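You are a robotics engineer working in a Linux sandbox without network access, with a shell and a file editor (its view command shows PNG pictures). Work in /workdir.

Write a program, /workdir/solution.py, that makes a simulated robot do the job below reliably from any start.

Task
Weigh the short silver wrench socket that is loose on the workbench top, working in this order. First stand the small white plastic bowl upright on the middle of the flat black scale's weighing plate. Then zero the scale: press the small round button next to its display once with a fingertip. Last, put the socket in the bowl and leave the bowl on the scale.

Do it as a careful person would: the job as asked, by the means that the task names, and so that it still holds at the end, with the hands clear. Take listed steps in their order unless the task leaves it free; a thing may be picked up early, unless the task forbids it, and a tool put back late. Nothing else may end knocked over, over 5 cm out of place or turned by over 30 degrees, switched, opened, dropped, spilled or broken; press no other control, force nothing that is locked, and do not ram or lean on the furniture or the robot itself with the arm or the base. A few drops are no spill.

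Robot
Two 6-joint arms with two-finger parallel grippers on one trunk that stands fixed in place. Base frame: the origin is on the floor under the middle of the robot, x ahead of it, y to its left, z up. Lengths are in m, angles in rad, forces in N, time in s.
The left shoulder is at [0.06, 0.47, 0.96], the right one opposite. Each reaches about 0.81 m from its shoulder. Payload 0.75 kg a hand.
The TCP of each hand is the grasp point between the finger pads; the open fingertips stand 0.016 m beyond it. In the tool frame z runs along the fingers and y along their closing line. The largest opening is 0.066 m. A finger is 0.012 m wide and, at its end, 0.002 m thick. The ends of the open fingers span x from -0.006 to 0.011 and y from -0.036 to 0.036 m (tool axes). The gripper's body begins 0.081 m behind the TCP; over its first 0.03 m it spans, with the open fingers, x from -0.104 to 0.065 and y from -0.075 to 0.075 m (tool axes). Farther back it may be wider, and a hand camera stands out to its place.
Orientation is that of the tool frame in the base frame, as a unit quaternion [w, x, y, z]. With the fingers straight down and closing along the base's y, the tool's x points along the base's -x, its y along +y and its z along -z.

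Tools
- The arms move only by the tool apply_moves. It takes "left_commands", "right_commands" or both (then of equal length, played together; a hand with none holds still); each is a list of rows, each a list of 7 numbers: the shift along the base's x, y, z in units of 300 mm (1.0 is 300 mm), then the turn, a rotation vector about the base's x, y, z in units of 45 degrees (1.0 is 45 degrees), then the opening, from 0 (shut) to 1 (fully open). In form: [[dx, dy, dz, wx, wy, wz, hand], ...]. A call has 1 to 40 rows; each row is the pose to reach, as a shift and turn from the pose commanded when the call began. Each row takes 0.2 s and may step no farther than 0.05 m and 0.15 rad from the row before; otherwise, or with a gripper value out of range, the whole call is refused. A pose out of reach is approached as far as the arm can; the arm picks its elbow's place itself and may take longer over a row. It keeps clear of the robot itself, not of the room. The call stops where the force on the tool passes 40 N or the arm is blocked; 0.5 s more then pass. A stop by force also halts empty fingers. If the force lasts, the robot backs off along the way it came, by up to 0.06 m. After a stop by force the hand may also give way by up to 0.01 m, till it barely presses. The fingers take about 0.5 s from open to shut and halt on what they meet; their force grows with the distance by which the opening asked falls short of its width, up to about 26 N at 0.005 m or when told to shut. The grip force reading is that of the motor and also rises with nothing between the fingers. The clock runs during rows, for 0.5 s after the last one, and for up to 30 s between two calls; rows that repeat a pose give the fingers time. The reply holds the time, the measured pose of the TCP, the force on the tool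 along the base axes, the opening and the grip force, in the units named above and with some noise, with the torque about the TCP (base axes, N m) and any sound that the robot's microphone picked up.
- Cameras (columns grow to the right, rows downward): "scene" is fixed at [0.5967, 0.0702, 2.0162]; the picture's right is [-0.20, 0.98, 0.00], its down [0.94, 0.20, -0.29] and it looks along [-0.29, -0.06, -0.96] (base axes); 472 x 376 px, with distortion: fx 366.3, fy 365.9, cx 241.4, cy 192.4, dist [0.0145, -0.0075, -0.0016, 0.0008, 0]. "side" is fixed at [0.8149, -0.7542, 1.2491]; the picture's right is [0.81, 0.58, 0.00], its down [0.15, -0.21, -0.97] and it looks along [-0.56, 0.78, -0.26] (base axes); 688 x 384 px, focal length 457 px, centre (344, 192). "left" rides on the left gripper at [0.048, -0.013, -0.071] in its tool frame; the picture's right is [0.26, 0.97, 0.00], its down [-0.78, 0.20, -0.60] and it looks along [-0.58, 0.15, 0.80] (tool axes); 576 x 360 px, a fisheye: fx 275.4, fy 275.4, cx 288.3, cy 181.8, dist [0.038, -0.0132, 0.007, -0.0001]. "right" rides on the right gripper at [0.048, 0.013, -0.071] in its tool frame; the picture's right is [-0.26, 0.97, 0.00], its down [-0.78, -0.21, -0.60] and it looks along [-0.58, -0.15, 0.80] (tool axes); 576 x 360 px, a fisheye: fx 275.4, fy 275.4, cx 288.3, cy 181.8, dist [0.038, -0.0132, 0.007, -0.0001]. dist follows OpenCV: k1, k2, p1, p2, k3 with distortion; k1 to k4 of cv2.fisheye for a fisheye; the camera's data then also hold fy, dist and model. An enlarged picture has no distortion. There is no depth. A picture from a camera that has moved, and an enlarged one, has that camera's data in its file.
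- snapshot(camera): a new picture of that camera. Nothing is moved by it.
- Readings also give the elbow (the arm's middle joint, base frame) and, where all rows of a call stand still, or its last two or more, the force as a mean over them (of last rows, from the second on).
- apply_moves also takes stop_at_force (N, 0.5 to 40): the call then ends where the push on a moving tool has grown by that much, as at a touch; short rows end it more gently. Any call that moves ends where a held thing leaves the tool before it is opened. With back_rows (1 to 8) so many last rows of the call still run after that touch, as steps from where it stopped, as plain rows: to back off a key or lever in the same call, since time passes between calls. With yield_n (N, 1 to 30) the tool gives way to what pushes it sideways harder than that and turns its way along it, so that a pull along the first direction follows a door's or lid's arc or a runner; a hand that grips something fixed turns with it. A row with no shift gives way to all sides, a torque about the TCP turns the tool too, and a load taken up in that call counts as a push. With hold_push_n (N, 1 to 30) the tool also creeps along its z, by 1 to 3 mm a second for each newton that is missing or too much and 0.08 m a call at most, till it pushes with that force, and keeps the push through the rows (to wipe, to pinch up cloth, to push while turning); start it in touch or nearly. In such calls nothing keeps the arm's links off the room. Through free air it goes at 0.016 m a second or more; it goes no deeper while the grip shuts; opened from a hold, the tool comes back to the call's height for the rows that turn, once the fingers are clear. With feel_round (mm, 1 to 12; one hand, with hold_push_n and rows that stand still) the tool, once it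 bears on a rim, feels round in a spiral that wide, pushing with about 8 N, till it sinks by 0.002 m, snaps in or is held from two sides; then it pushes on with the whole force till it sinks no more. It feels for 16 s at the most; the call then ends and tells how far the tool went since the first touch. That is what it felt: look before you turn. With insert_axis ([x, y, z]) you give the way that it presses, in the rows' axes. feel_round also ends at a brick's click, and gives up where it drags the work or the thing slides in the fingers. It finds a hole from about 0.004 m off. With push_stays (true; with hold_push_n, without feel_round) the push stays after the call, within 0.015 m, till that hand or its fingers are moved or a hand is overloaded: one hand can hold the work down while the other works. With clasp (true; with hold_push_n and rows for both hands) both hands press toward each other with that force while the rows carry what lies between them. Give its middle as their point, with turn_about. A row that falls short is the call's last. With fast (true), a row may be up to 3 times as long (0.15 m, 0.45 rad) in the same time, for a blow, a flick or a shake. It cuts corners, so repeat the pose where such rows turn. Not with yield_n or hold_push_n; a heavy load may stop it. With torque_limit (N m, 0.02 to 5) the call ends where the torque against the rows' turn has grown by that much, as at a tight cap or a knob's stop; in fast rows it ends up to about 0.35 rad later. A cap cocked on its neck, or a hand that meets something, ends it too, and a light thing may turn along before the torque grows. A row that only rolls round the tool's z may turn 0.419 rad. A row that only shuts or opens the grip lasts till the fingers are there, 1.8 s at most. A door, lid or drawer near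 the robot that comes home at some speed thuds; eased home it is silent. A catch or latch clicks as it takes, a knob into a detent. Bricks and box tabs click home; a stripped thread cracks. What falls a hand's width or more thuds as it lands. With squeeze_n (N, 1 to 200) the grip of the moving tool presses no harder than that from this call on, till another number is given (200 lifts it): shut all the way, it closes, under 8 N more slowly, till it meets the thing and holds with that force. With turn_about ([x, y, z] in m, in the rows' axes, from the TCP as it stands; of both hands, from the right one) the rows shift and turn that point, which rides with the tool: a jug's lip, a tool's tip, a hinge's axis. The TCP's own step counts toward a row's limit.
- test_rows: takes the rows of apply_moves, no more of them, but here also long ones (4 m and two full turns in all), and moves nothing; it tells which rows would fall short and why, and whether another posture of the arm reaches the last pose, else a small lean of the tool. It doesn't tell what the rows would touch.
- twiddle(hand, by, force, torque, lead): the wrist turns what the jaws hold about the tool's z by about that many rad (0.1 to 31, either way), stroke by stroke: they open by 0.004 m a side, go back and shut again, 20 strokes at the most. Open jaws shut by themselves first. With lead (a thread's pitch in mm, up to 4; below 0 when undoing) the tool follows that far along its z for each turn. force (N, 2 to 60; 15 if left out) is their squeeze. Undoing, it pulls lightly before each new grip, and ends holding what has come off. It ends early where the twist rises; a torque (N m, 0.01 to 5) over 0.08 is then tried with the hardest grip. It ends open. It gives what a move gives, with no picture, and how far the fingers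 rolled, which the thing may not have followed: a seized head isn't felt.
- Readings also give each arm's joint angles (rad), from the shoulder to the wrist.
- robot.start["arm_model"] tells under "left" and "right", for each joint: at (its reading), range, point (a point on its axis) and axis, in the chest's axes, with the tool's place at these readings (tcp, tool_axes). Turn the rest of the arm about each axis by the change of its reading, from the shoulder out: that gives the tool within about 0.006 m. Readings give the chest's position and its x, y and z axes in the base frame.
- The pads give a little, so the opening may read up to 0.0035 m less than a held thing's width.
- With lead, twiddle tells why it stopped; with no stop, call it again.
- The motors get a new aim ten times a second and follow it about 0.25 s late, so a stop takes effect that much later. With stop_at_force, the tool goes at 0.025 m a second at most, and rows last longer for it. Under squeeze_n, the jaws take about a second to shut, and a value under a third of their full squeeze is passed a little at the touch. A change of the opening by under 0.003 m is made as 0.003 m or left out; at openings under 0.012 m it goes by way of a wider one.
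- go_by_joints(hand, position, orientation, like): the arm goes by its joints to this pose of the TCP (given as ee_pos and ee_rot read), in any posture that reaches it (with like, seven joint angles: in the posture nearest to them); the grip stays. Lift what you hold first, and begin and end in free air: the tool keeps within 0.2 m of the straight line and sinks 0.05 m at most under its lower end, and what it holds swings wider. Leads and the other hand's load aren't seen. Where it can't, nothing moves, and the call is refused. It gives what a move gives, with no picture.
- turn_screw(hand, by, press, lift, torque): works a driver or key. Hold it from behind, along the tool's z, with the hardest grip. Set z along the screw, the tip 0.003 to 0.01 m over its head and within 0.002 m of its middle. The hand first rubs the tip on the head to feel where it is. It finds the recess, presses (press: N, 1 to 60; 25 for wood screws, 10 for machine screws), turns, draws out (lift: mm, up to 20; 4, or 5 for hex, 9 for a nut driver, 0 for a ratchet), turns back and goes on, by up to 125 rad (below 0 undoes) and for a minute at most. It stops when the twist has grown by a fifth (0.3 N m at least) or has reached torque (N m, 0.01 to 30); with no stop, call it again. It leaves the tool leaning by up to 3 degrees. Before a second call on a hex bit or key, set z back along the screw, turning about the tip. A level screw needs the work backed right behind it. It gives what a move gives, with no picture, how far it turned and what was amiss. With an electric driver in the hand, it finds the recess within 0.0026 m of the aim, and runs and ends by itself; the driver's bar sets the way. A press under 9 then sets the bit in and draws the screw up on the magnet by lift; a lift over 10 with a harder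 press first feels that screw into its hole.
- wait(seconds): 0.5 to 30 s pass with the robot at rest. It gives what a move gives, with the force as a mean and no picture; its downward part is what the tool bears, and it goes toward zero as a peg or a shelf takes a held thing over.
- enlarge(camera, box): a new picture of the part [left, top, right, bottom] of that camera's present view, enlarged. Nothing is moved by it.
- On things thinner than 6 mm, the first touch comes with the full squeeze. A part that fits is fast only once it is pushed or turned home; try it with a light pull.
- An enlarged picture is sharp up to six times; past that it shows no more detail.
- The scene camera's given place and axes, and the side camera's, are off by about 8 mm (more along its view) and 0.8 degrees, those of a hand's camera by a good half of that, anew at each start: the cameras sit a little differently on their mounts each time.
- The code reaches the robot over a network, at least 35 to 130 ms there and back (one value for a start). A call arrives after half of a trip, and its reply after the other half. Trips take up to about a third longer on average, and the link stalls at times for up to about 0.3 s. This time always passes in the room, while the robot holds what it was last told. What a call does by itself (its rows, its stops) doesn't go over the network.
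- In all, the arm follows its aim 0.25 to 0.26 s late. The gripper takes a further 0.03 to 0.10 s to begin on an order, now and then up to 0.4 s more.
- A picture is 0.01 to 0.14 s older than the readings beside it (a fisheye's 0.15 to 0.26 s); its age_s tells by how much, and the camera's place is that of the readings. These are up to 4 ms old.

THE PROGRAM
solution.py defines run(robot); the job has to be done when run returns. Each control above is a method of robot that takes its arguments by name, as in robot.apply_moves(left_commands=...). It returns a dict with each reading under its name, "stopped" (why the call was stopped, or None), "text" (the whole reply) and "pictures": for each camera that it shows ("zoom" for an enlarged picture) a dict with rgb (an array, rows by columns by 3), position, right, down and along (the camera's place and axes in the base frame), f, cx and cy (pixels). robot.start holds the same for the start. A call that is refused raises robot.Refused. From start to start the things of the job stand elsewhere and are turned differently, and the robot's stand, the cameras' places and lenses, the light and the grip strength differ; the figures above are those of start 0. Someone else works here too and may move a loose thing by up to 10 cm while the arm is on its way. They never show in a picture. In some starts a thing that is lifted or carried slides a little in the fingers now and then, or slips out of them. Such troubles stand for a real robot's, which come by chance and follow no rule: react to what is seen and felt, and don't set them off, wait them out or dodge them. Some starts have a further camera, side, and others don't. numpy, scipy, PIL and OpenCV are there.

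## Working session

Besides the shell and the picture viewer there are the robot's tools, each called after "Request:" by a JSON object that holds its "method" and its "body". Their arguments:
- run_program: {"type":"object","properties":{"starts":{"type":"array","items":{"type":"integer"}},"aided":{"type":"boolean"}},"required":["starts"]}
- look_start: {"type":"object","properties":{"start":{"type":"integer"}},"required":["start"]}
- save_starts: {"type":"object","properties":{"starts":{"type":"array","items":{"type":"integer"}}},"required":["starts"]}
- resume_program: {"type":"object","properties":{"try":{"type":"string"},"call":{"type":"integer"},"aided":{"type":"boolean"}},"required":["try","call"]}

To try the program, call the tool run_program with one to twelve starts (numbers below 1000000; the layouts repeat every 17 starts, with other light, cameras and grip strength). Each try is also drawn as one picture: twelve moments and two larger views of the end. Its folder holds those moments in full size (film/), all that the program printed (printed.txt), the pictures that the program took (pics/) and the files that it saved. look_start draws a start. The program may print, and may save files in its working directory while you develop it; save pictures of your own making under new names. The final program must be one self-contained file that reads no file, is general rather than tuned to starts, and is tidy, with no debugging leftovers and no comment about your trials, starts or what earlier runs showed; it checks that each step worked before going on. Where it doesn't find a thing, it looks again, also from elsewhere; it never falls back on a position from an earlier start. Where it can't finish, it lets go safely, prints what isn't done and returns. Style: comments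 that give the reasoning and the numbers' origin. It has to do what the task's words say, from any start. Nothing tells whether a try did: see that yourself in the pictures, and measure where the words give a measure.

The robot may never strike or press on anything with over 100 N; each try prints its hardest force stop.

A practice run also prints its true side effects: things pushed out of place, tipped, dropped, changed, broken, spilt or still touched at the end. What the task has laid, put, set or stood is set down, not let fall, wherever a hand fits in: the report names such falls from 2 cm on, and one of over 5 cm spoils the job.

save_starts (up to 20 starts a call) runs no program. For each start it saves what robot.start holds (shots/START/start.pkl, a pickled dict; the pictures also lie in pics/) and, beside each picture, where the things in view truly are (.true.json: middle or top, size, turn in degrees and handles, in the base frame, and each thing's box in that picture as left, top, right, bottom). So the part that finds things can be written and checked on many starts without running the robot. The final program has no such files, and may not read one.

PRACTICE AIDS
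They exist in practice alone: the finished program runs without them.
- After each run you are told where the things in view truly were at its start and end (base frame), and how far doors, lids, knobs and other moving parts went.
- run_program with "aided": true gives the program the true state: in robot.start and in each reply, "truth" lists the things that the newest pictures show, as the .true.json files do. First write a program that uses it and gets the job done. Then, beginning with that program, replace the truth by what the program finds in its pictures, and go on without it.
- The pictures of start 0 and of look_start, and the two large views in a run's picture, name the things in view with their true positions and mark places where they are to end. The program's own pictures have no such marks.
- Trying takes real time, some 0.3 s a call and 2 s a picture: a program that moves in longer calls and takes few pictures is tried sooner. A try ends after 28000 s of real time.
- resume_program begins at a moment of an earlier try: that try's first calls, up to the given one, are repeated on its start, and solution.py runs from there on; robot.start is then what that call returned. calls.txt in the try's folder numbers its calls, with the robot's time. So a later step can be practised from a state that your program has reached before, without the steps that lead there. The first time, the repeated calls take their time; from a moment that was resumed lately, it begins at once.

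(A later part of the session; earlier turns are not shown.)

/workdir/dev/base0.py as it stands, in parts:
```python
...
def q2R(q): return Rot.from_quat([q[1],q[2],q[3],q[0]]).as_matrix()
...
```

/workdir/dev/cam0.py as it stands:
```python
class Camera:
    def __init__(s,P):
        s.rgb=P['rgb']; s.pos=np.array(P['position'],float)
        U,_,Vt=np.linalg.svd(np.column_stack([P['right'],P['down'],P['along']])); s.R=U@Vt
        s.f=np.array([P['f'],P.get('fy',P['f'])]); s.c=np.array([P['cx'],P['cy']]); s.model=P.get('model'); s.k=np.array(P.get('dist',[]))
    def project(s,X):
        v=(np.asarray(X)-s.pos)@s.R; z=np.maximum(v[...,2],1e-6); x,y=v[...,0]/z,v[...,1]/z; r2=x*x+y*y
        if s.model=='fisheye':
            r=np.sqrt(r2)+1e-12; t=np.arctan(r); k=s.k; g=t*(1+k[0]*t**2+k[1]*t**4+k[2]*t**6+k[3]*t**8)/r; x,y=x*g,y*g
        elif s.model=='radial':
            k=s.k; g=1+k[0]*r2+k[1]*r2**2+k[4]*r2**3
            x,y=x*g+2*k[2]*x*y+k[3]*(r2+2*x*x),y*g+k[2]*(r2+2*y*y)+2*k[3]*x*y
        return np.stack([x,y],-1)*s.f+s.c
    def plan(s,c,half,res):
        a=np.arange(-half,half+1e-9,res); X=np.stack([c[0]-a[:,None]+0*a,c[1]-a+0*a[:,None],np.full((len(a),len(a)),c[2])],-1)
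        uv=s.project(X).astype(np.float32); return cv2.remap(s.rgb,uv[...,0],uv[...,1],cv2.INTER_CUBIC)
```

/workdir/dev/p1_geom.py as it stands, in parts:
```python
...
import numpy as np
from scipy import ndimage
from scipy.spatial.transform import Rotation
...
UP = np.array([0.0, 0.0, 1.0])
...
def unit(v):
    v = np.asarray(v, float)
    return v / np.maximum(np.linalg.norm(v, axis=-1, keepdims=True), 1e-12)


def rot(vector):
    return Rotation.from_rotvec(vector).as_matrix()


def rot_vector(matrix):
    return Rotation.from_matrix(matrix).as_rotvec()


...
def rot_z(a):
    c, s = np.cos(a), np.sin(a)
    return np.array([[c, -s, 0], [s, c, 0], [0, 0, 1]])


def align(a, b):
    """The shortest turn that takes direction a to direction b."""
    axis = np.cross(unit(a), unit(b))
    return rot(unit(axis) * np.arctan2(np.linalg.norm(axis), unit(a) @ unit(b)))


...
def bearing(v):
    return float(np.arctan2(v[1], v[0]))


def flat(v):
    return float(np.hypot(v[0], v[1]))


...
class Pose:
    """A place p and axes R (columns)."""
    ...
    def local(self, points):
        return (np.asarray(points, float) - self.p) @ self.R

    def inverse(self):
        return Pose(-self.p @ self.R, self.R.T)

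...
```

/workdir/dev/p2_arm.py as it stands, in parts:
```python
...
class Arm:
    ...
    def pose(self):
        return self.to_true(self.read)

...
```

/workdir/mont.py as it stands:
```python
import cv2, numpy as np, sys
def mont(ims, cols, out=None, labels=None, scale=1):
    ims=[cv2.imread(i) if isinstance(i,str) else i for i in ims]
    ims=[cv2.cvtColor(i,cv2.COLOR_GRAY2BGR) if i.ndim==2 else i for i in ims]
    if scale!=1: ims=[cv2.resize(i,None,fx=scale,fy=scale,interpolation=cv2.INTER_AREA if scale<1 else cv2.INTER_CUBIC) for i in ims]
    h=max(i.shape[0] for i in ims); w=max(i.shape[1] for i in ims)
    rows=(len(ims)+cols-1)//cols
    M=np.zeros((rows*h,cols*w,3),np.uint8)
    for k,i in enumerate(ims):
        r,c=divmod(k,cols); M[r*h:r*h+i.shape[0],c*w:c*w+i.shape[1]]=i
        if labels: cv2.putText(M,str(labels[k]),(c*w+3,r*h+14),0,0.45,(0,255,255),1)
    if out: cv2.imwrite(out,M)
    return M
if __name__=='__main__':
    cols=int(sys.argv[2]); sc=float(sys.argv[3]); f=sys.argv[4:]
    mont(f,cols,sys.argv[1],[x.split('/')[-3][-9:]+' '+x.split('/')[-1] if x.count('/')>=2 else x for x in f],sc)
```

View /workdir/m.png

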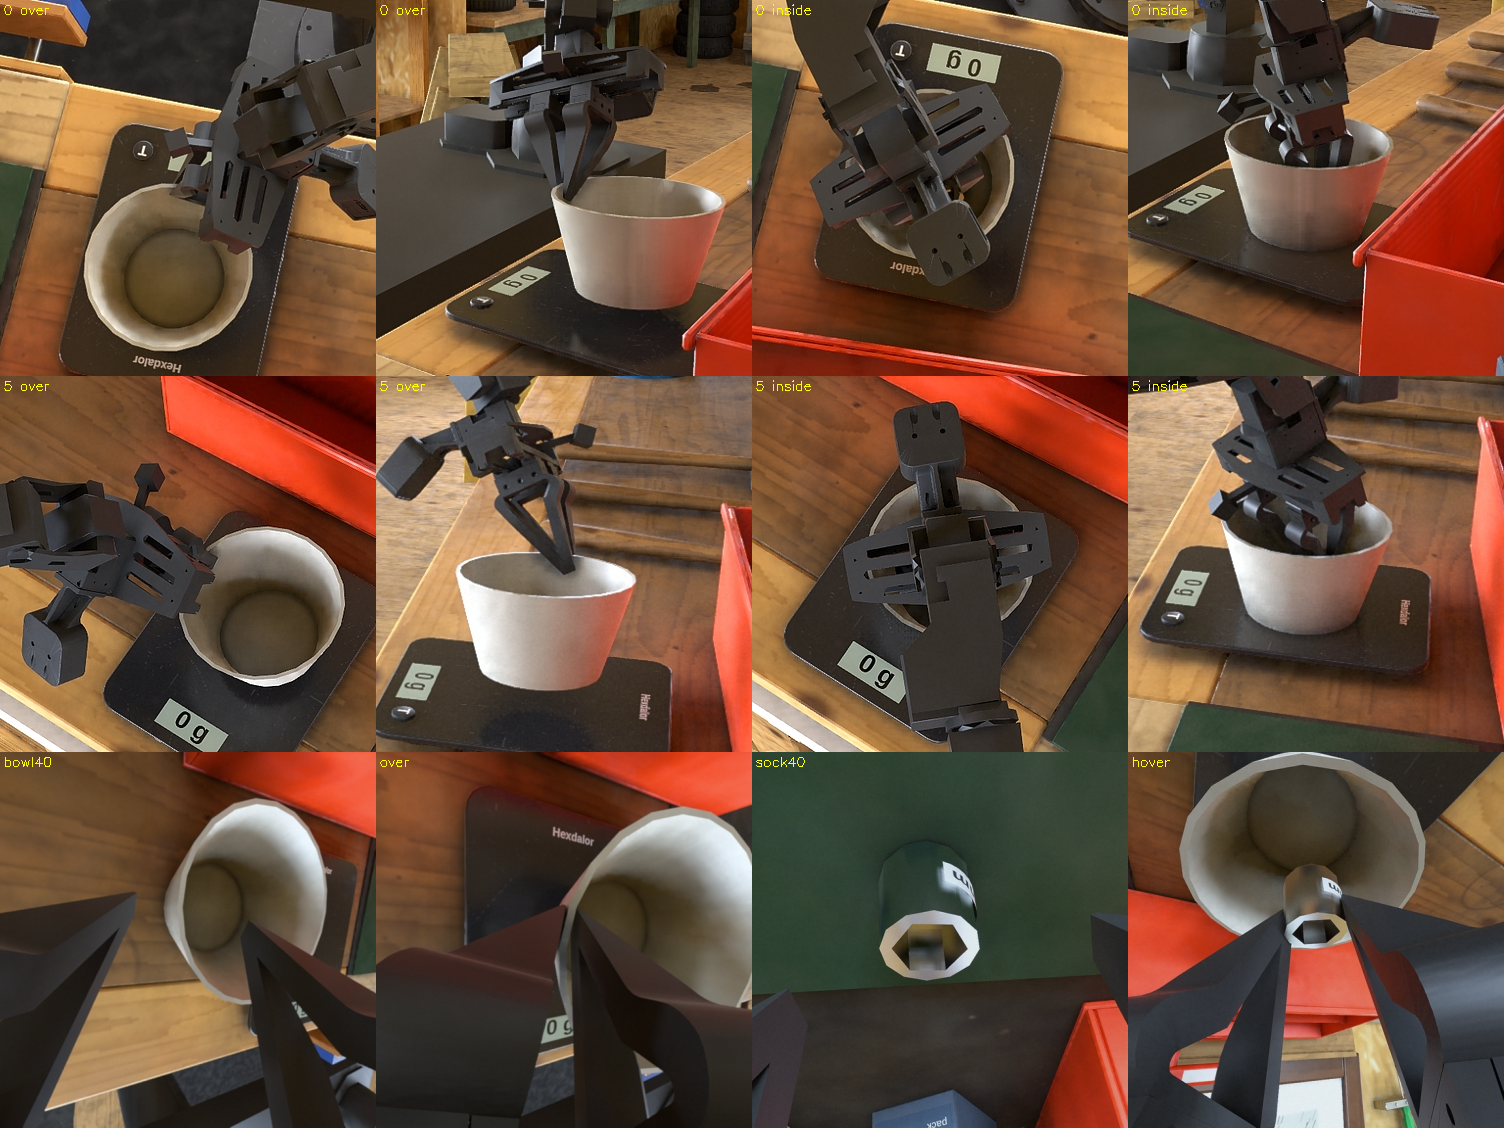

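```bash
cd /workdir/dev && python3 - <<'E'
import pickle,sys,cv2,numpy as np
sys.path.insert(0,'..')
from mont import mont
from base0 import *
exec(open('cam0.py').read())
ims=[]
for side in ('left','right'):
  for s in (0,1,2,3,4,5):
    d=pickle.load(open(f'../shots/{s}/start.pkl','rb')); P=d['pictures'][side]; C=Camera(P)
    p=np.array(d[side+'_ee_pos']); R=q2R(d[side+'_ee_rot']); im=cv2.resize(P['rgb'][:,:,::-1],None,fx=2,fy=2,interpolation=cv2.INTER_CUBIC)
    im=(255*(im/255.)**0.7).astype(np.uint8)
    for sg in (-1,1):
        L=np.array([[0.017,sg*0.053,-0.02],[0.012,sg*0.043,0],[0.0075,sg*0.034,0.016],[-0.002,sg*0.033,0.016],[-0.017,sg*0.0365,-0.02]])
        uv=C.project(L@R.T+p)*2+0.5
        cv2.polylines(im,[np.round(uv*8).astype(np.int32)],False,(0,255,0),1,cv2.LINE_AA,3)
    ims.append(im[170:430,300:820])
mont(ims,3,'../m.png')
E
```

```text
(no output)
```

View /workdir/m.png

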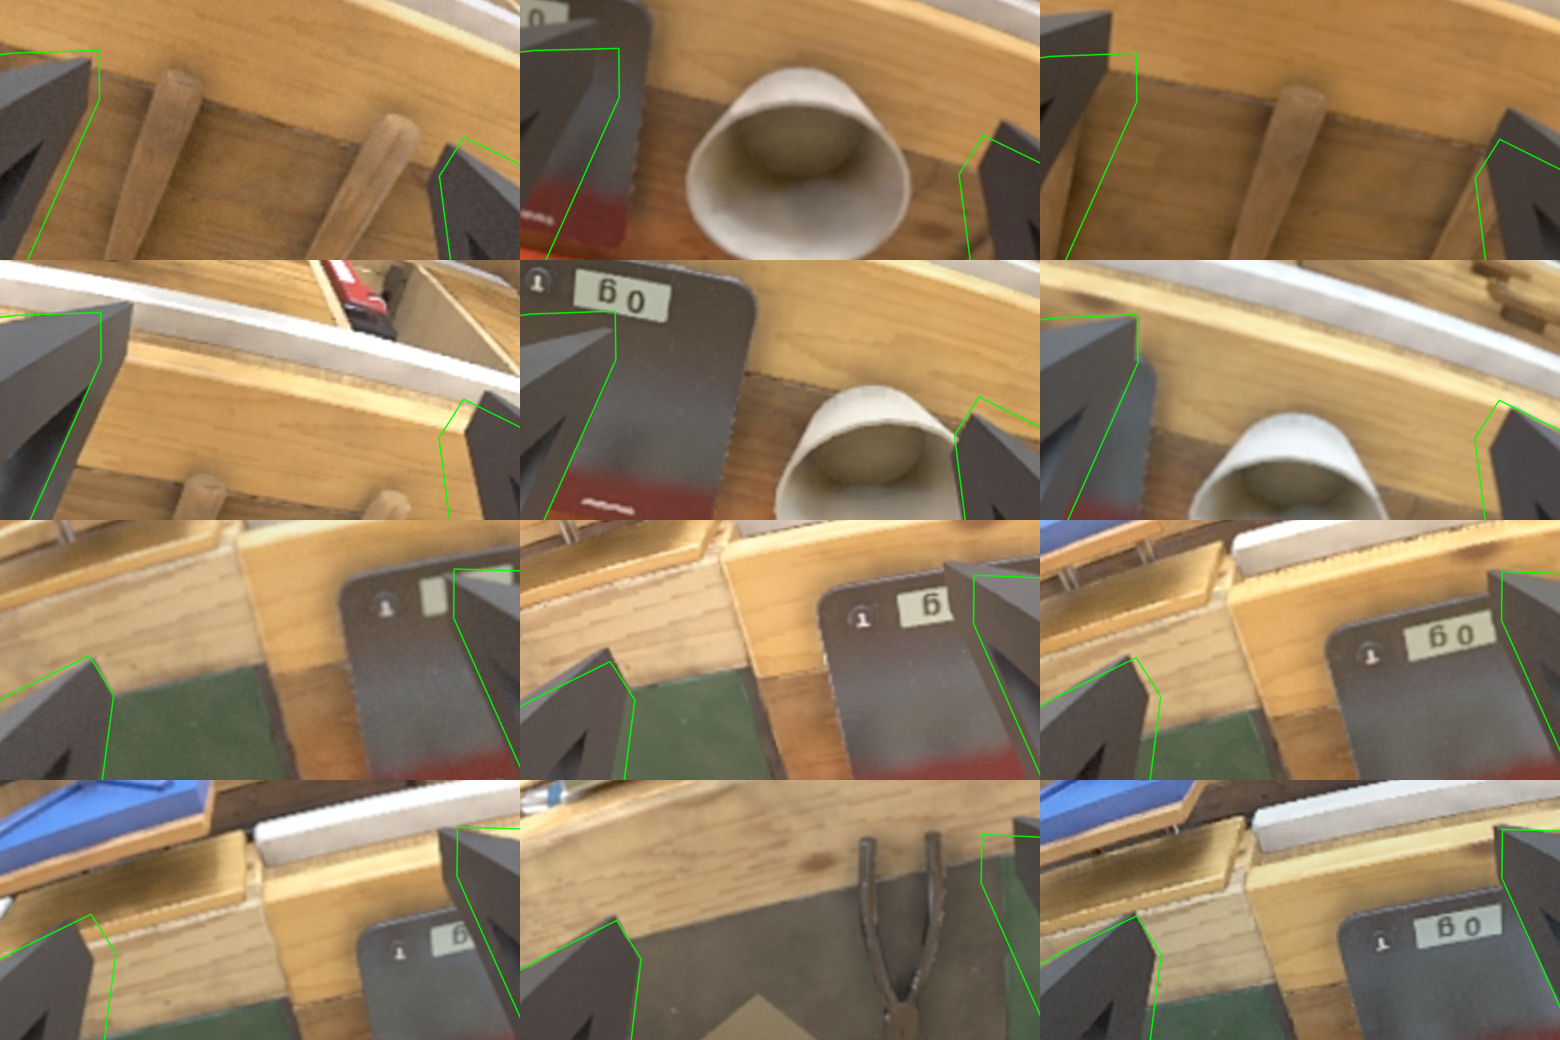

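```bash
cd /workdir/dev && sed -i 's/^from scipy import ndimage$/from scipy import ndimage\nfrom scipy.spatial import ConvexHull/' p1_geom.py && cat > p3_vision.py <<'E'

# ----------------------------------------------------------------------------- seeing


class View:
    """A picture with its camera, and the parts of it that something is known to hide."""

    def __init__(self, picture, camera=None):
        self.rgb = picture["rgb"].astype(np.float32)
        self.camera = camera or self.given(picture)
        self.focal = np.array([picture["f"], picture.get("fy", picture["f"])], float)
        self.middle = np.array([picture["cx"], picture["cy"]], float) - PIXEL_ORIGIN
        self.model, self.dist = picture.get("model"), picture.get("dist")
        self.covers = []

    @staticmethod
    def given(picture):
        u, _, vt = np.linalg.svd(np.column_stack([picture[k] for k in ("right", "down", "along")]))
        return Pose(picture["position"], u @ vt)

    def project(self, points):
        v = self.camera.local(points)
        k = self.dist
        if self.model == "fisheye":
            r = np.hypot(v[..., 0], v[..., 1]) + 1e-12
            t = np.minimum(np.arctan2(r, v[..., 2]), 1.5)
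            t2 = t * t
            xy = v[..., :2] * (t * (1 + t2 * (k[0] + t2 * (k[1] + t2 * (k[2] + t2 * k[3])))) / r)[..., None]
        else:
            xy = v[..., :2] / np.maximum(v[..., 2:], 1e-4)
            if k is not None:
                x, y = np.clip(xy[..., 0], -1.3, 1.3), np.clip(xy[..., 1], -1.3, 1.3)
                r2 = x * x + y * y
                g = 1 + r2 * (k[0] + r2 * (k[1] + r2 * k[4]))
                xy = np.stack([x * g + 2 * k[2] * x * y + k[3] * (r2 + 2 * x * x),
                               y * g + k[2] * (r2 + 2 * y * y) + 2 * k[3] * x * y], -1)
        return xy * self.focal + self.middle

    def pixels_per_metre(self, point):
        return self.focal[0] / np.linalg.norm(point - self.camera.p)

    def directions(self, points):
        """Stereographic, so that a finger right beside the lens has a finite outline."""
        v = unit(self.camera.local(points))
        return 2 * v[..., :2] / np.maximum(1 + v[..., 2:], 0.3)

    def cover(self, points, margin=0.01):
        """Marks the outline of these points, and `margin` rad round it, as hidden."""
        sides = ConvexHull(self.directions(points)).equations
        self.covers.append(sides - [0, 0, margin])

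    def sees(self, points):
        uv = self.project(points)
        height, width = self.rgb.shape[:2]
        seen = np.all((uv > 2) & (uv < [width - 3, height - 3]), axis=-1)
        if self.model == "fisheye":   # its corners are black
            seen &= np.linalg.norm(uv - self.middle, axis=-1) < 0.53 * width
        if self.covers:
            s = self.directions(points)
            for sides in self.covers:
                near = seen.copy()
                for side in sides:
                    near &= s @ side[:2] + side[2] < 0
                seen &= ~near
        return seen

    def sample(self, uv, blur=0.0):
        rgb = cv2.GaussianBlur(self.rgb, (0, 0), blur) if blur > 0.4 else self.rgb
        uv = uv.astype(np.float32)
        return cv2.remap(rgb, uv[..., 0], uv[..., 1], cv2.INTER_LINEAR,
                         borderMode=cv2.BORDER_REPLICATE)

    def plane(self, frame, half, cell):
        """The picture laid on the xy plane of a frame (rows along x): colours, seen, points."""
        a, b = (cell * np.arange(-round(h / cell), round(h / cell) + 1) for h in half)
        points = frame.at(np.stack(np.broadcast_arrays(a[:, None], b[None, :], 0.0), -1))
        blur = 0.45 * cell * self.pixels_per_metre(frame.p)
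        return self.sample(self.project(points), blur), self.sees(points), points


PIXEL_ORIGIN = 0.5


class Edges:
    """Points of a thing's outlines in its own frame. The tangents run anticlockwise as seen;
    `colour` weighs the change of red, green and blue going outward (all zero: any change)."""

    def __init__(self, *parts):
        self.points = np.vstack([p[0] for p in parts])
        self.tangents = unit(np.vstack([p[1] for p in parts]))
        self.colour = np.vstack([np.broadcast_to(p[2], p[0].shape) for p in parts]).astype(float)
        self.part = np.concatenate([np.full(len(p[0]), k) for k, p in enumerate(parts)])
        self.any = ~self.colour.any(axis=1)


def circle(radius, z, count):
    a = 2 * np.pi * (np.arange(count) + 0.5) / count
    c, s = np.cos(a), np.sin(a)
    return np.column_stack([radius * c, radius * s, z + 0 * a]), np.column_stack([-s, c, 0 * a])


def strokes(corners, spacing, closed=True):
    """Points along straight sides, keeping off the corners."""
    corners = np.asarray(corners, float)
    points, tangents = [], []
    for a, b in list(zip(corners, np.roll(corners, -1, axis=0)))[:None if closed else -1]:
        count = max(1, round(np.linalg.norm(b - a) / spacing))
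        points.append(a + np.outer((np.arange(count) + 1) / (count + 1), b - a))
        tangents.append(np.tile(b - a, (count, 1)))
    return np.vstack(points), np.vstack(tangents)


def search(view, model, pose, half, cell, normal=None, turns=(0.0,), sizes=(1.0,), count=3):
    """Slides a model's outlines over a plane through `pose` and returns the best poses.
    The plane faces the camera unless `normal` is given; `sizes` try other distances."""
    eye = view.camera.p
    frame = Pose(pose.p, align(UP, eye - pose.p if normal is None else normal))

    def on_plane(points):
        p, e = frame.local(points), frame.local(eye)
        return (e + (p - e) * (e[2] / (e[2] - p[:, 2]))[:, None])[:, :2]

    tries = []
    for turn in turns:
        turned = Pose(pose.p, pose.R @ rot_z(turn))
        edges = model(turned.local(eye))
        at = on_plane(turned.at(edges.points))
        along = unit(on_plane(turned.at(edges.points + 1e-4 * edges.tangents)) - at)
        tries += [(turned, size, edges, np.rint(at * size / cell).astype(int),
                   along[:, ::-1] * [1, -1]) for size in sizes]
    pad = max(np.abs(t[3]).max() for t in tries) + 1
    rgb, seen, points = view.plane(frame, [h + pad * cell for h in half], cell)
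    log = cv2.GaussianBlur(np.log(rgb + 15), (0, 0), 0.8)
    slope = np.stack(np.gradient(log, axis=(0, 1)), 2)
    rows, columns = seen.shape[0] - 2 * pad, seen.shape[1] - 2 * pad
    maps = {}

    def agreement(colour, sector):
        """How well each cell looks like such an edge; hidden cells count as undecided."""
        key = (tuple(colour), sector)
        if key not in maps:
            n = np.array([np.cos(sector * np.pi / 12), np.sin(sector * np.pi / 12)], np.float32)
            if colour.any():
                g = slope @ colour.astype(np.float32)
                across, size = np.maximum(g @ n, 0), np.linalg.norm(g, axis=2)
            else:
                across = np.linalg.norm(np.einsum("ijkc,k->ijc", slope, n), axis=2) / 1.5
                size = np.linalg.norm(slope, axis=(2, 3)) / 1.5
            maps[key] = np.where(seen, (across / (size + 1e-6)) ** 4 * size / (size + 0.04), 0.25)
        return maps[key]

    found = []
    for turned, size, edges, at, outward in tries:
        score = np.zeros((rows, columns), np.float32)
        sectors = np.rint(np.arctan2(outward[:, 1], outward[:, 0]) * 12 / np.pi).astype(int) % 24
        for (i, j), colour, sector in zip(at + pad, edges.colour, sectors):
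            score += agreement(colour, sector)[i:i + rows, j:j + columns]
        peaks = np.argwhere(score == ndimage.maximum_filter(score, 5))
        for i, j in peaks[np.argsort(-score[tuple(peaks.T)])[:count]]:
            p = points[i + pad, j + pad]
            found.append((score[i, j] / len(at), p, Pose(eye + (p - eye) / size, turned.R)))
    best = []
    for score, p, candidate in sorted(found, key=lambda f: -f[0]):
        if all(np.linalg.norm(p - other) > 2.5 * cell for other, _ in best):
            best.append((p, candidate))
    return [candidate for _, candidate in best[:count]]


class Fit:
    """A model's pose drawn onto the edges of a picture.
    seen: the share of its outlines in view; match: the share of those that lie on an edge."""

    def __init__(self, view, model, pose, reach, tolerance, spread=(0.02, 0.05), expected=None):
        """reach, tolerance: how far off an edge may be at first and at last (m).
        spread: how far place and axes are thought to lie from `expected` (m, rad)."""
        self.pose, self.seen, self.match = pose, 0.0, 0.0
        expected = expected or pose
        prior = 1 / np.concatenate([np.broadcast_to(s, 3) for s in spread])
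        for span in np.r_[np.geomspace(reach, 2.5 * tolerance, 5), 2.5 * tolerance]:
            edges = model(self.pose.local(view.camera.p))
            density = view.pixels_per_metre(self.pose.p)
            found = self.measure(view, edges, max(span * density, 2.5))
            if found is None:
                return
            keep, target, outward, strength = found
            points = edges.points[keep]
            slack = max(span / 2.5 * density, 0.8)
            for _ in range(3):
                world = self.pose.at(points)
                uv = view.project(world)
                miss = np.sum((target - uv) * outward, axis=1)
                by_place = np.column_stack([np.sum((view.project(world + 1e-5 * e) - uv) * outward, 1)
                                            for e in np.eye(3)]) / 1e-5
                jacobian = np.hstack([by_place, np.cross(world - self.pose.p, by_place)])
                weight = np.sqrt(strength) / (1 + (miss / slack) ** 2) / slack
                off = np.r_[expected.p - self.pose.p, rot_vector(expected.R @ self.pose.R.T)]
                system = np.vstack([jacobian * weight[:, None], np.diag(prior)])
                step = np.linalg.lstsq(system, np.r_[miss * weight, off * prior], rcond=None)[0]
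                self.pose = Pose(self.pose.p + step[:3], rot(step[3:]) @ self.pose.R)
        miss = np.sum((target - view.project(self.pose.at(points))) * outward, axis=1)
        hits = (np.abs(miss) < slack) & (strength > 0.35)
        self.seen, self.match = float(keep.mean()), float(hits.mean())
        self.hits = np.bincount(edges.part[keep], hits, edges.part.max() + 1) / np.maximum(
            np.bincount(edges.part, minlength=edges.part.max() + 1), 1)
        self.error = np.sqrt(np.diag(np.linalg.inv(system.T @ system)))
        self.marks = (target, hits, miss, points, edges.part[keep])

    def measure(self, view, edges, span):
        """For each point in view, the likeliest edge within `span` pixels across the outline."""
        world = self.pose.at(edges.points)
        keep = view.sees(world)
        if keep.sum() < 10:
            return None
        uv = view.project(world[keep])
        along = unit(view.project(self.pose.at(edges.points + 1e-4 * edges.tangents)[keep]) - uv)
        outward = along[:, ::-1] * [-1, 1]
        steps = np.arange(-np.ceil(span) - 3, np.ceil(span) + 3.1, 0.5)
        lines = uv[:, None] + steps[None, :, None] * outward[:, None]
        profile = sum(view.sample(lines + k * along[:, None]) for k in (-1.2, 0, 1.2)) / 3
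        slope = 2 * ndimage.gaussian_filter1d(profile, 1.6, axis=1, order=1)
        slope /= profile.mean(axis=1, keepdims=True) + 15
        answer = np.where(edges.any[keep, None], np.linalg.norm(slope, axis=2) / 1.5,
                          np.einsum("nsc,nc->ns", slope, edges.colour[keep]))
        inner = answer[:, 1:-1]
        peaks = (inner >= answer[:, :-2]) & (inner > answer[:, 2:]) & (np.abs(steps[1:-1]) <= span)
        liking = np.sqrt(np.maximum(inner, 0)) * np.exp(-0.5 * (steps[1:-1] / span) ** 2) * peaks
        k, n = liking.argmax(axis=1) + 1, np.arange(len(uv))
        before, at, after = answer[n, k - 1], answer[n, k], answer[n, k + 1]
        between = np.clip(0.5 * (after - before) / np.maximum(2 * at - before - after, 1e-9), -1, 1)
        at = np.where(liking.max(axis=1) > 0, at, 0)
        return (keep, uv + (steps[k] + 0.5 * between)[:, None] * outward, outward,
                at ** 2 / (at ** 2 + 0.03 ** 2))

    @property
    def score(self):
        return self.match * np.sqrt(self.seen)

E
cat > p4_things.py <<'E'

# ----------------------------------------------------------------------------- the things
# Sizes in metres, measured in enlarged pictures.

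# The scale's frame: middle of its top, x from the display toward the weighing plate.
SCALE_HALF, SCALE_CORNER, SCALE_HEIGHT = np.array([0.11, 0.085]), 0.016, 0.018
DISPLAY, DISPLAY_HALF = np.array([-0.086, 0.0, 0.0005]), np.array([0.012, 0.030])
BUTTON = np.array([-0.086, -0.0545, 0.003])
PLATE = np.array([0.018, 0.0, 0.0])     # the middle of what the display's strip leaves free
# The bowl's and the socket's frames: middle of the top, z up.
RIM, FOOT, BOWL_HEIGHT, BOWL_FLOOR = 0.0645, 0.043, 0.076, 0.004
WALL_LEAN = np.arctan2(RIM - FOOT, BOWL_HEIGHT)
SOCKET_RADIUS, SOCKET_HEIGHT, HEXAGON = 0.013, 0.028, 0.0099

ANY = (0, 0, 0)
DARKER = (-0.33, -0.34, -0.33)
LESS_BLUE = (0, 0, -1)      # wood, the red caddy and the black plate all have little blue
MORE_RED = (1, 0, 0)


def scale_outline():
    x, y = SCALE_HALF
    c, d = SCALE_CORNER, 0.293 * SCALE_CORNER
    sides = [strokes([a, b], 0.011, closed=False) for a, b in (
        ([x, c - y, 0], [x, y - c, 0]), ([x - c, y, 0], [c - x, y, 0]),
        ([-x, y - c, 0], [-x, c - y, 0]), ([c - x, -y, 0], [x - c, -y, 0]))]
    signs = np.array([[1, 1, 0], [-1, 1, 0], [-1, -1, 0], [1, -1, 0]])
    sides.append((signs * [x - d, y - d, 0], np.cross(UP, signs)))
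    outline = np.vstack([s[0] for s in sides]), np.vstack([s[1] for s in sides])
    display = strokes(DISPLAY + signs * [*DISPLAY_HALF, 0], 0.005)
    return Edges((*outline, MORE_RED), (*display, DARKER))


SCALE_EDGES = scale_outline()


def scale_model(eye):
    return SCALE_EDGES


def bowl_model(eye):
    """The rim and, where the camera sees the wall from outside, the wall's outline."""
    rim, along = circle(RIM, 0, 72)
    limit = (RIM + eye[2] * np.tan(WALL_LEAN)) / max(flat(eye), 1e-6)
    outside = unit(rim) @ unit([eye[0], eye[1], 0]) > limit
    parts = [(rim[~outside], along[~outside], LESS_BLUE)]
    if outside.sum() > 3:
        parts.append((rim[outside], along[outside], ANY))
        for sign in (-1, 1):
            side = rot_z(bearing(eye) + sign * np.arccos(np.clip(limit, -1, 1)))[:, 0]
            ends = [RIM * side, FOOT * side - BOWL_HEIGHT * UP]
            parts.append((*strokes(ends[::-sign], 0.009, closed=False), LESS_BLUE))
    return Edges(*parts)


def round_socket_model(eye):
    """The top face as two circles, for as long as its turn is not known."""
    return Edges((*circle(0.977 * SOCKET_RADIUS, 0, 24), DARKER),
                 (*circle(0.91 * HEXAGON, 0, 18), np.negative(DARKER)))


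def socket_model(eye):
    """The top face: twelve sides outside, a hexagon inside."""
    outer = [SOCKET_RADIUS * rot_z(k * np.pi / 6)[:, 0] for k in range(12)]
    inner = [HEXAGON * rot_z(k * np.pi / 3)[:, 0] for k in range(6)]
    return Edges((*strokes(outer, 0.0022), DARKER), (*strokes(inner, 0.0025), np.negative(DARKER)))


# The hand in its tool frame. A finger's sections from its end back: z, least and most x,
# and how far its inner and outer face stand out from the opening.
FINGER = np.array([[0.016, -0.002, 0.0075, 0.0, 0.001], [0.0, -0.009, 0.012, 0.0015, 0.009],
                   [-0.02, -0.017, 0.017, 0.0035, 0.019], [-0.033, -0.023, 0.021, 0.005, 0.025],
                   [-0.043, -0.027, 0.030, 0.006, 0.028], [-0.052, -0.029, 0.030, 0.007, 0.030],
                   [-0.058, -0.021, 0.021, 0.007, 0.030], [-0.074, -0.021, 0.021, 0.007, 0.030]])
TIP = np.array([0.0027, 0.0, 0.016])    # the middle of the shut fingers' end


def finger_corners(sections, width, sign):
    return np.array([[[x, sign * (width / 2 + y), z] for x in (least, most) for y in (inner, outer)]
                     for z, least, most, inner, outer in sections])


def finger_model(width):
    """The ends of the open fingers as the hand's camera sees them."""
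    parts = []
    for sign in (-1, 1):
        corners = finger_corners(FINGER[:3], width, sign)
        for line in (corners[:, 3], corners[:, 0], corners[0, [0, 2]]):
            parts.append((*strokes(line, 0.002, closed=False), ANY))
    edges = Edges(*parts)
    return lambda eye: edges

E
cat > lib.py <<'E'
import pickle,sys,json,glob
sys.path.insert(0,'/workdir')
from mont import mont
for f in ('p1_geom','p2_arm','p3_vision','p4_things'): exec(open(f'/workdir/dev/{f}.py').read())
np.set_printoptions(linewidth=200,suppress=True,precision=1)
def start(s): return pickle.load(open(f'/workdir/shots/{s}/start.pkl','rb'))
def truth(s):
    T={}
    for f in glob.glob(f'/workdir/shots/{s}/pics/*.true.json'):
        for t in json.load(open(f))['things']: T[t['name']]=t
    return T
def readpose(d,side):
    w,x,y,z=d[side+'_ee_rot']; return Pose(d[side+'_ee_pos'],Rotation.from_quat([x,y,z,w]).as_matrix())
def draw(view,fits,k=1,crop=None):
    im=cv2.resize(view.rgb[:,:,::-1].astype(np.uint8),None,fx=k,fy=k,interpolation=cv2.INTER_CUBIC)
    for f in fits:
        if not hasattr(f,'marks'): continue
        uv=view.project(f.pose.at(f.marks[3]))
        for p,h in zip(uv,f.marks[1]): cv2.circle(im,tuple(np.rint(((p+0.5)*k-0.5)*8).astype(int).tolist()),10,(0,255,0) if h else (0,0,255),-1,cv2.LINE_AA,3)
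    return im
E
cat > t_fing.py <<'E'
from lib import *
res=[];M={}
for side in ('left','right'):
  for s in range(20):
    d=start(s); tool=readpose(d,side); P=d['pictures'][side]
    v=View(P,tool.inverse()@View.given(P)); m=finger_model(d[side+'_width'])
    c=search(v,m,Pose([0,0,0]),(0.012,0.012),0.0007,sizes=(0.92,0.96,1,1.04,1.08))
    f=max((Fit(v,m,p,0.002,0.0004,(0.005,0.008),Pose([0,0,0])) for p in c),key=lambda f:f.score)
    res.append(np.r_[f.pose.at(TIP)-TIP,rot_vector(f.pose.R),f.match])
    if f.match>0.6:
      for p,mi,pa in zip(f.marks[3],f.marks[2],f.marks[4]): M.setdefault((side,pa,round(p[2]*1e3),round(p[0]*1e3)),[]).append(mi)
res=np.array(res); print((res*[1e3,1e3,1e3,57,57,57,100]).round(1)[::2]); 
for r in (res[:20],res[20:]): print(r.mean(0)*[1e3,1e3,1e3,57,57,57,100], r.std(0)*[1e3,1e3,1e3,57,57,57,100])
for side in ('left','right'):
  for pa in range(6): print(side,pa,np.array([np.median(v) for k,v in M.items() if k[:2]==(side,pa)]))
E
time python3 t_fing.py
```

```text
[[ -1.3  -2.   -3.4  -0.   -0.3  -0.1  61.1]
 [  6.6  -5.3  -2.2  -0.4  -0.1   0.1  62.2]
 [ -2.4  -0.1  -8.2  -0.1  -0.1  -0.1  57.8]
 [  3.    5.2  -8.7  -0.1  -0.2   0.2  58.9]
 [  0.2   2.3  -6.3  -0.1  -0.1   0.2  56.7]
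 [  1.9  -1.8  -4.   -0.1  -0.   -0.1  63.3]
 [ -0.6  -1.   -6.2  -0.1  -0.1   0.1  57.8]
 [ -1.1   3.1  -2.    0.2  -0.    0.   57.8]
 [ -0.1   3.6   1.1  -0.1  -0.1   0.1  64.4]
 [ -2.6  -7.6  -3.4   0.1  -0.3  -0.   63.3]
 [ -1.3  -0.8  -4.5   0.2  -0.1  -0.   58.9]
 [  0.8  -2.   -5.8   0.1  -0.1   0.1  58.9]
 [  3.    1.6  -4.    0.   -0.3  -0.4  52.2]
 [ -0.1   1.9   2.8   0.2  -0.3  -0.   61.1]
 [  1.3   4.4  -5.9   0.2  -0.    0.   63.3]
 [  3.2  -3.4   8.6   0.5   0.   -0.3  64.4]
 [  0.9  -5.5 -10.2   0.2  -0.1  -0.1  56.7]
 [  4.8   3.5  -5.6   0.5  -0.2  -0.3  55.6]
 [ -6.4   1.6   1.    0.1  -0.4   0.   65.6]
 [  3.3  -2.2  -3.3   0.1   0.   -0.   60. ]]
[ 1.6 -0.4 -2.9 -0.1 -0.2  0.  61.8] [3.3 3.7 4.6 0.2 0.1 0.2 4.3]
[ 1.4  0.2 -1.2  0.1 -0.2 -0.  61.2] [2.8 3.5 5.  0.2 0.1 0.2 3.7]
left 0 [ 0.2 -0.1  0.3  0.5 -0.1 -0.5 -0.7 -0.7 -0.  -0.3  0.3 -0.4 -0.1  0.1 -0.3  0.6  0.6 -0.  -0.4 -0.2]
left 1 [-1.  -0.8 -0.7 -0.6 -0.4 -0.2 -0.2 -0.1  0.1  0.2  0.3  0.1  0.2  0.3  0.4  0.4  0.4  0.6  0.5  0.5]
left 2 [0.6 0.6 0.4 1.2 0.4]
left 3 [-0.8 -0.2  0.6  0.5  0.6 -0.6  0.3 -0.9 -1.2 -0.5 -0.6 -0.6 -0.3  0.1  0.3  0.3  0.5  1.   1.2  1.5]
left 4 [ 1.9  1.6  1.7  1.4  1.   0.9  0.8  0.6  0.5 -0.  -0.1 -0.2 -0.3 -0.4 -0.6 -0.8 -0.8 -1.1 -1.1 -1.3]
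left 5 [-0.4 -0.5 -0.5 -0.6  0.4]
right 0 [ 0.6  0.  -0.3 -0.6 -0.5 -1.3 -0.4 -0.1  0.6  0.8  0.4  0.8  1.  -0.3 -0.5 -0.4 -0.5 -0.7 -0.7  0.4]
right 1 [-1.1 -1.  -0.9 -0.7 -0.6 -0.6 -0.6 -0.3  0.1  0.1  0.2  0.3  0.4  0.6  0.4  0.9  0.7  0.9  0.9  0.9]
right 2 [ 0.5  0.6 -0.5 -1.1 -0.1]
right 3 [ 0.   0.9  0.3 -0.6  0.3  0.7 -1.2 -0.4 -1.4 -0.6 -0.5 -0.1  0.2  0.2  0.3  1.4  0.4  0.4  0.5 -0.2]
right 4 [ 0.6  0.8  0.8  0.5  0.5  0.4  0.4  0.2  0.1 -0.1 -0.2 -0.2 -0.2 -0.3 -0.2 -0.3 -0.4 -0.5 -0.5 -0.6]
right 5 [-0.8 -0.7 -0.6 -0.4 -0.2]
real	0m2.234s
user	0m2.206s
sys	0m0.152s
```

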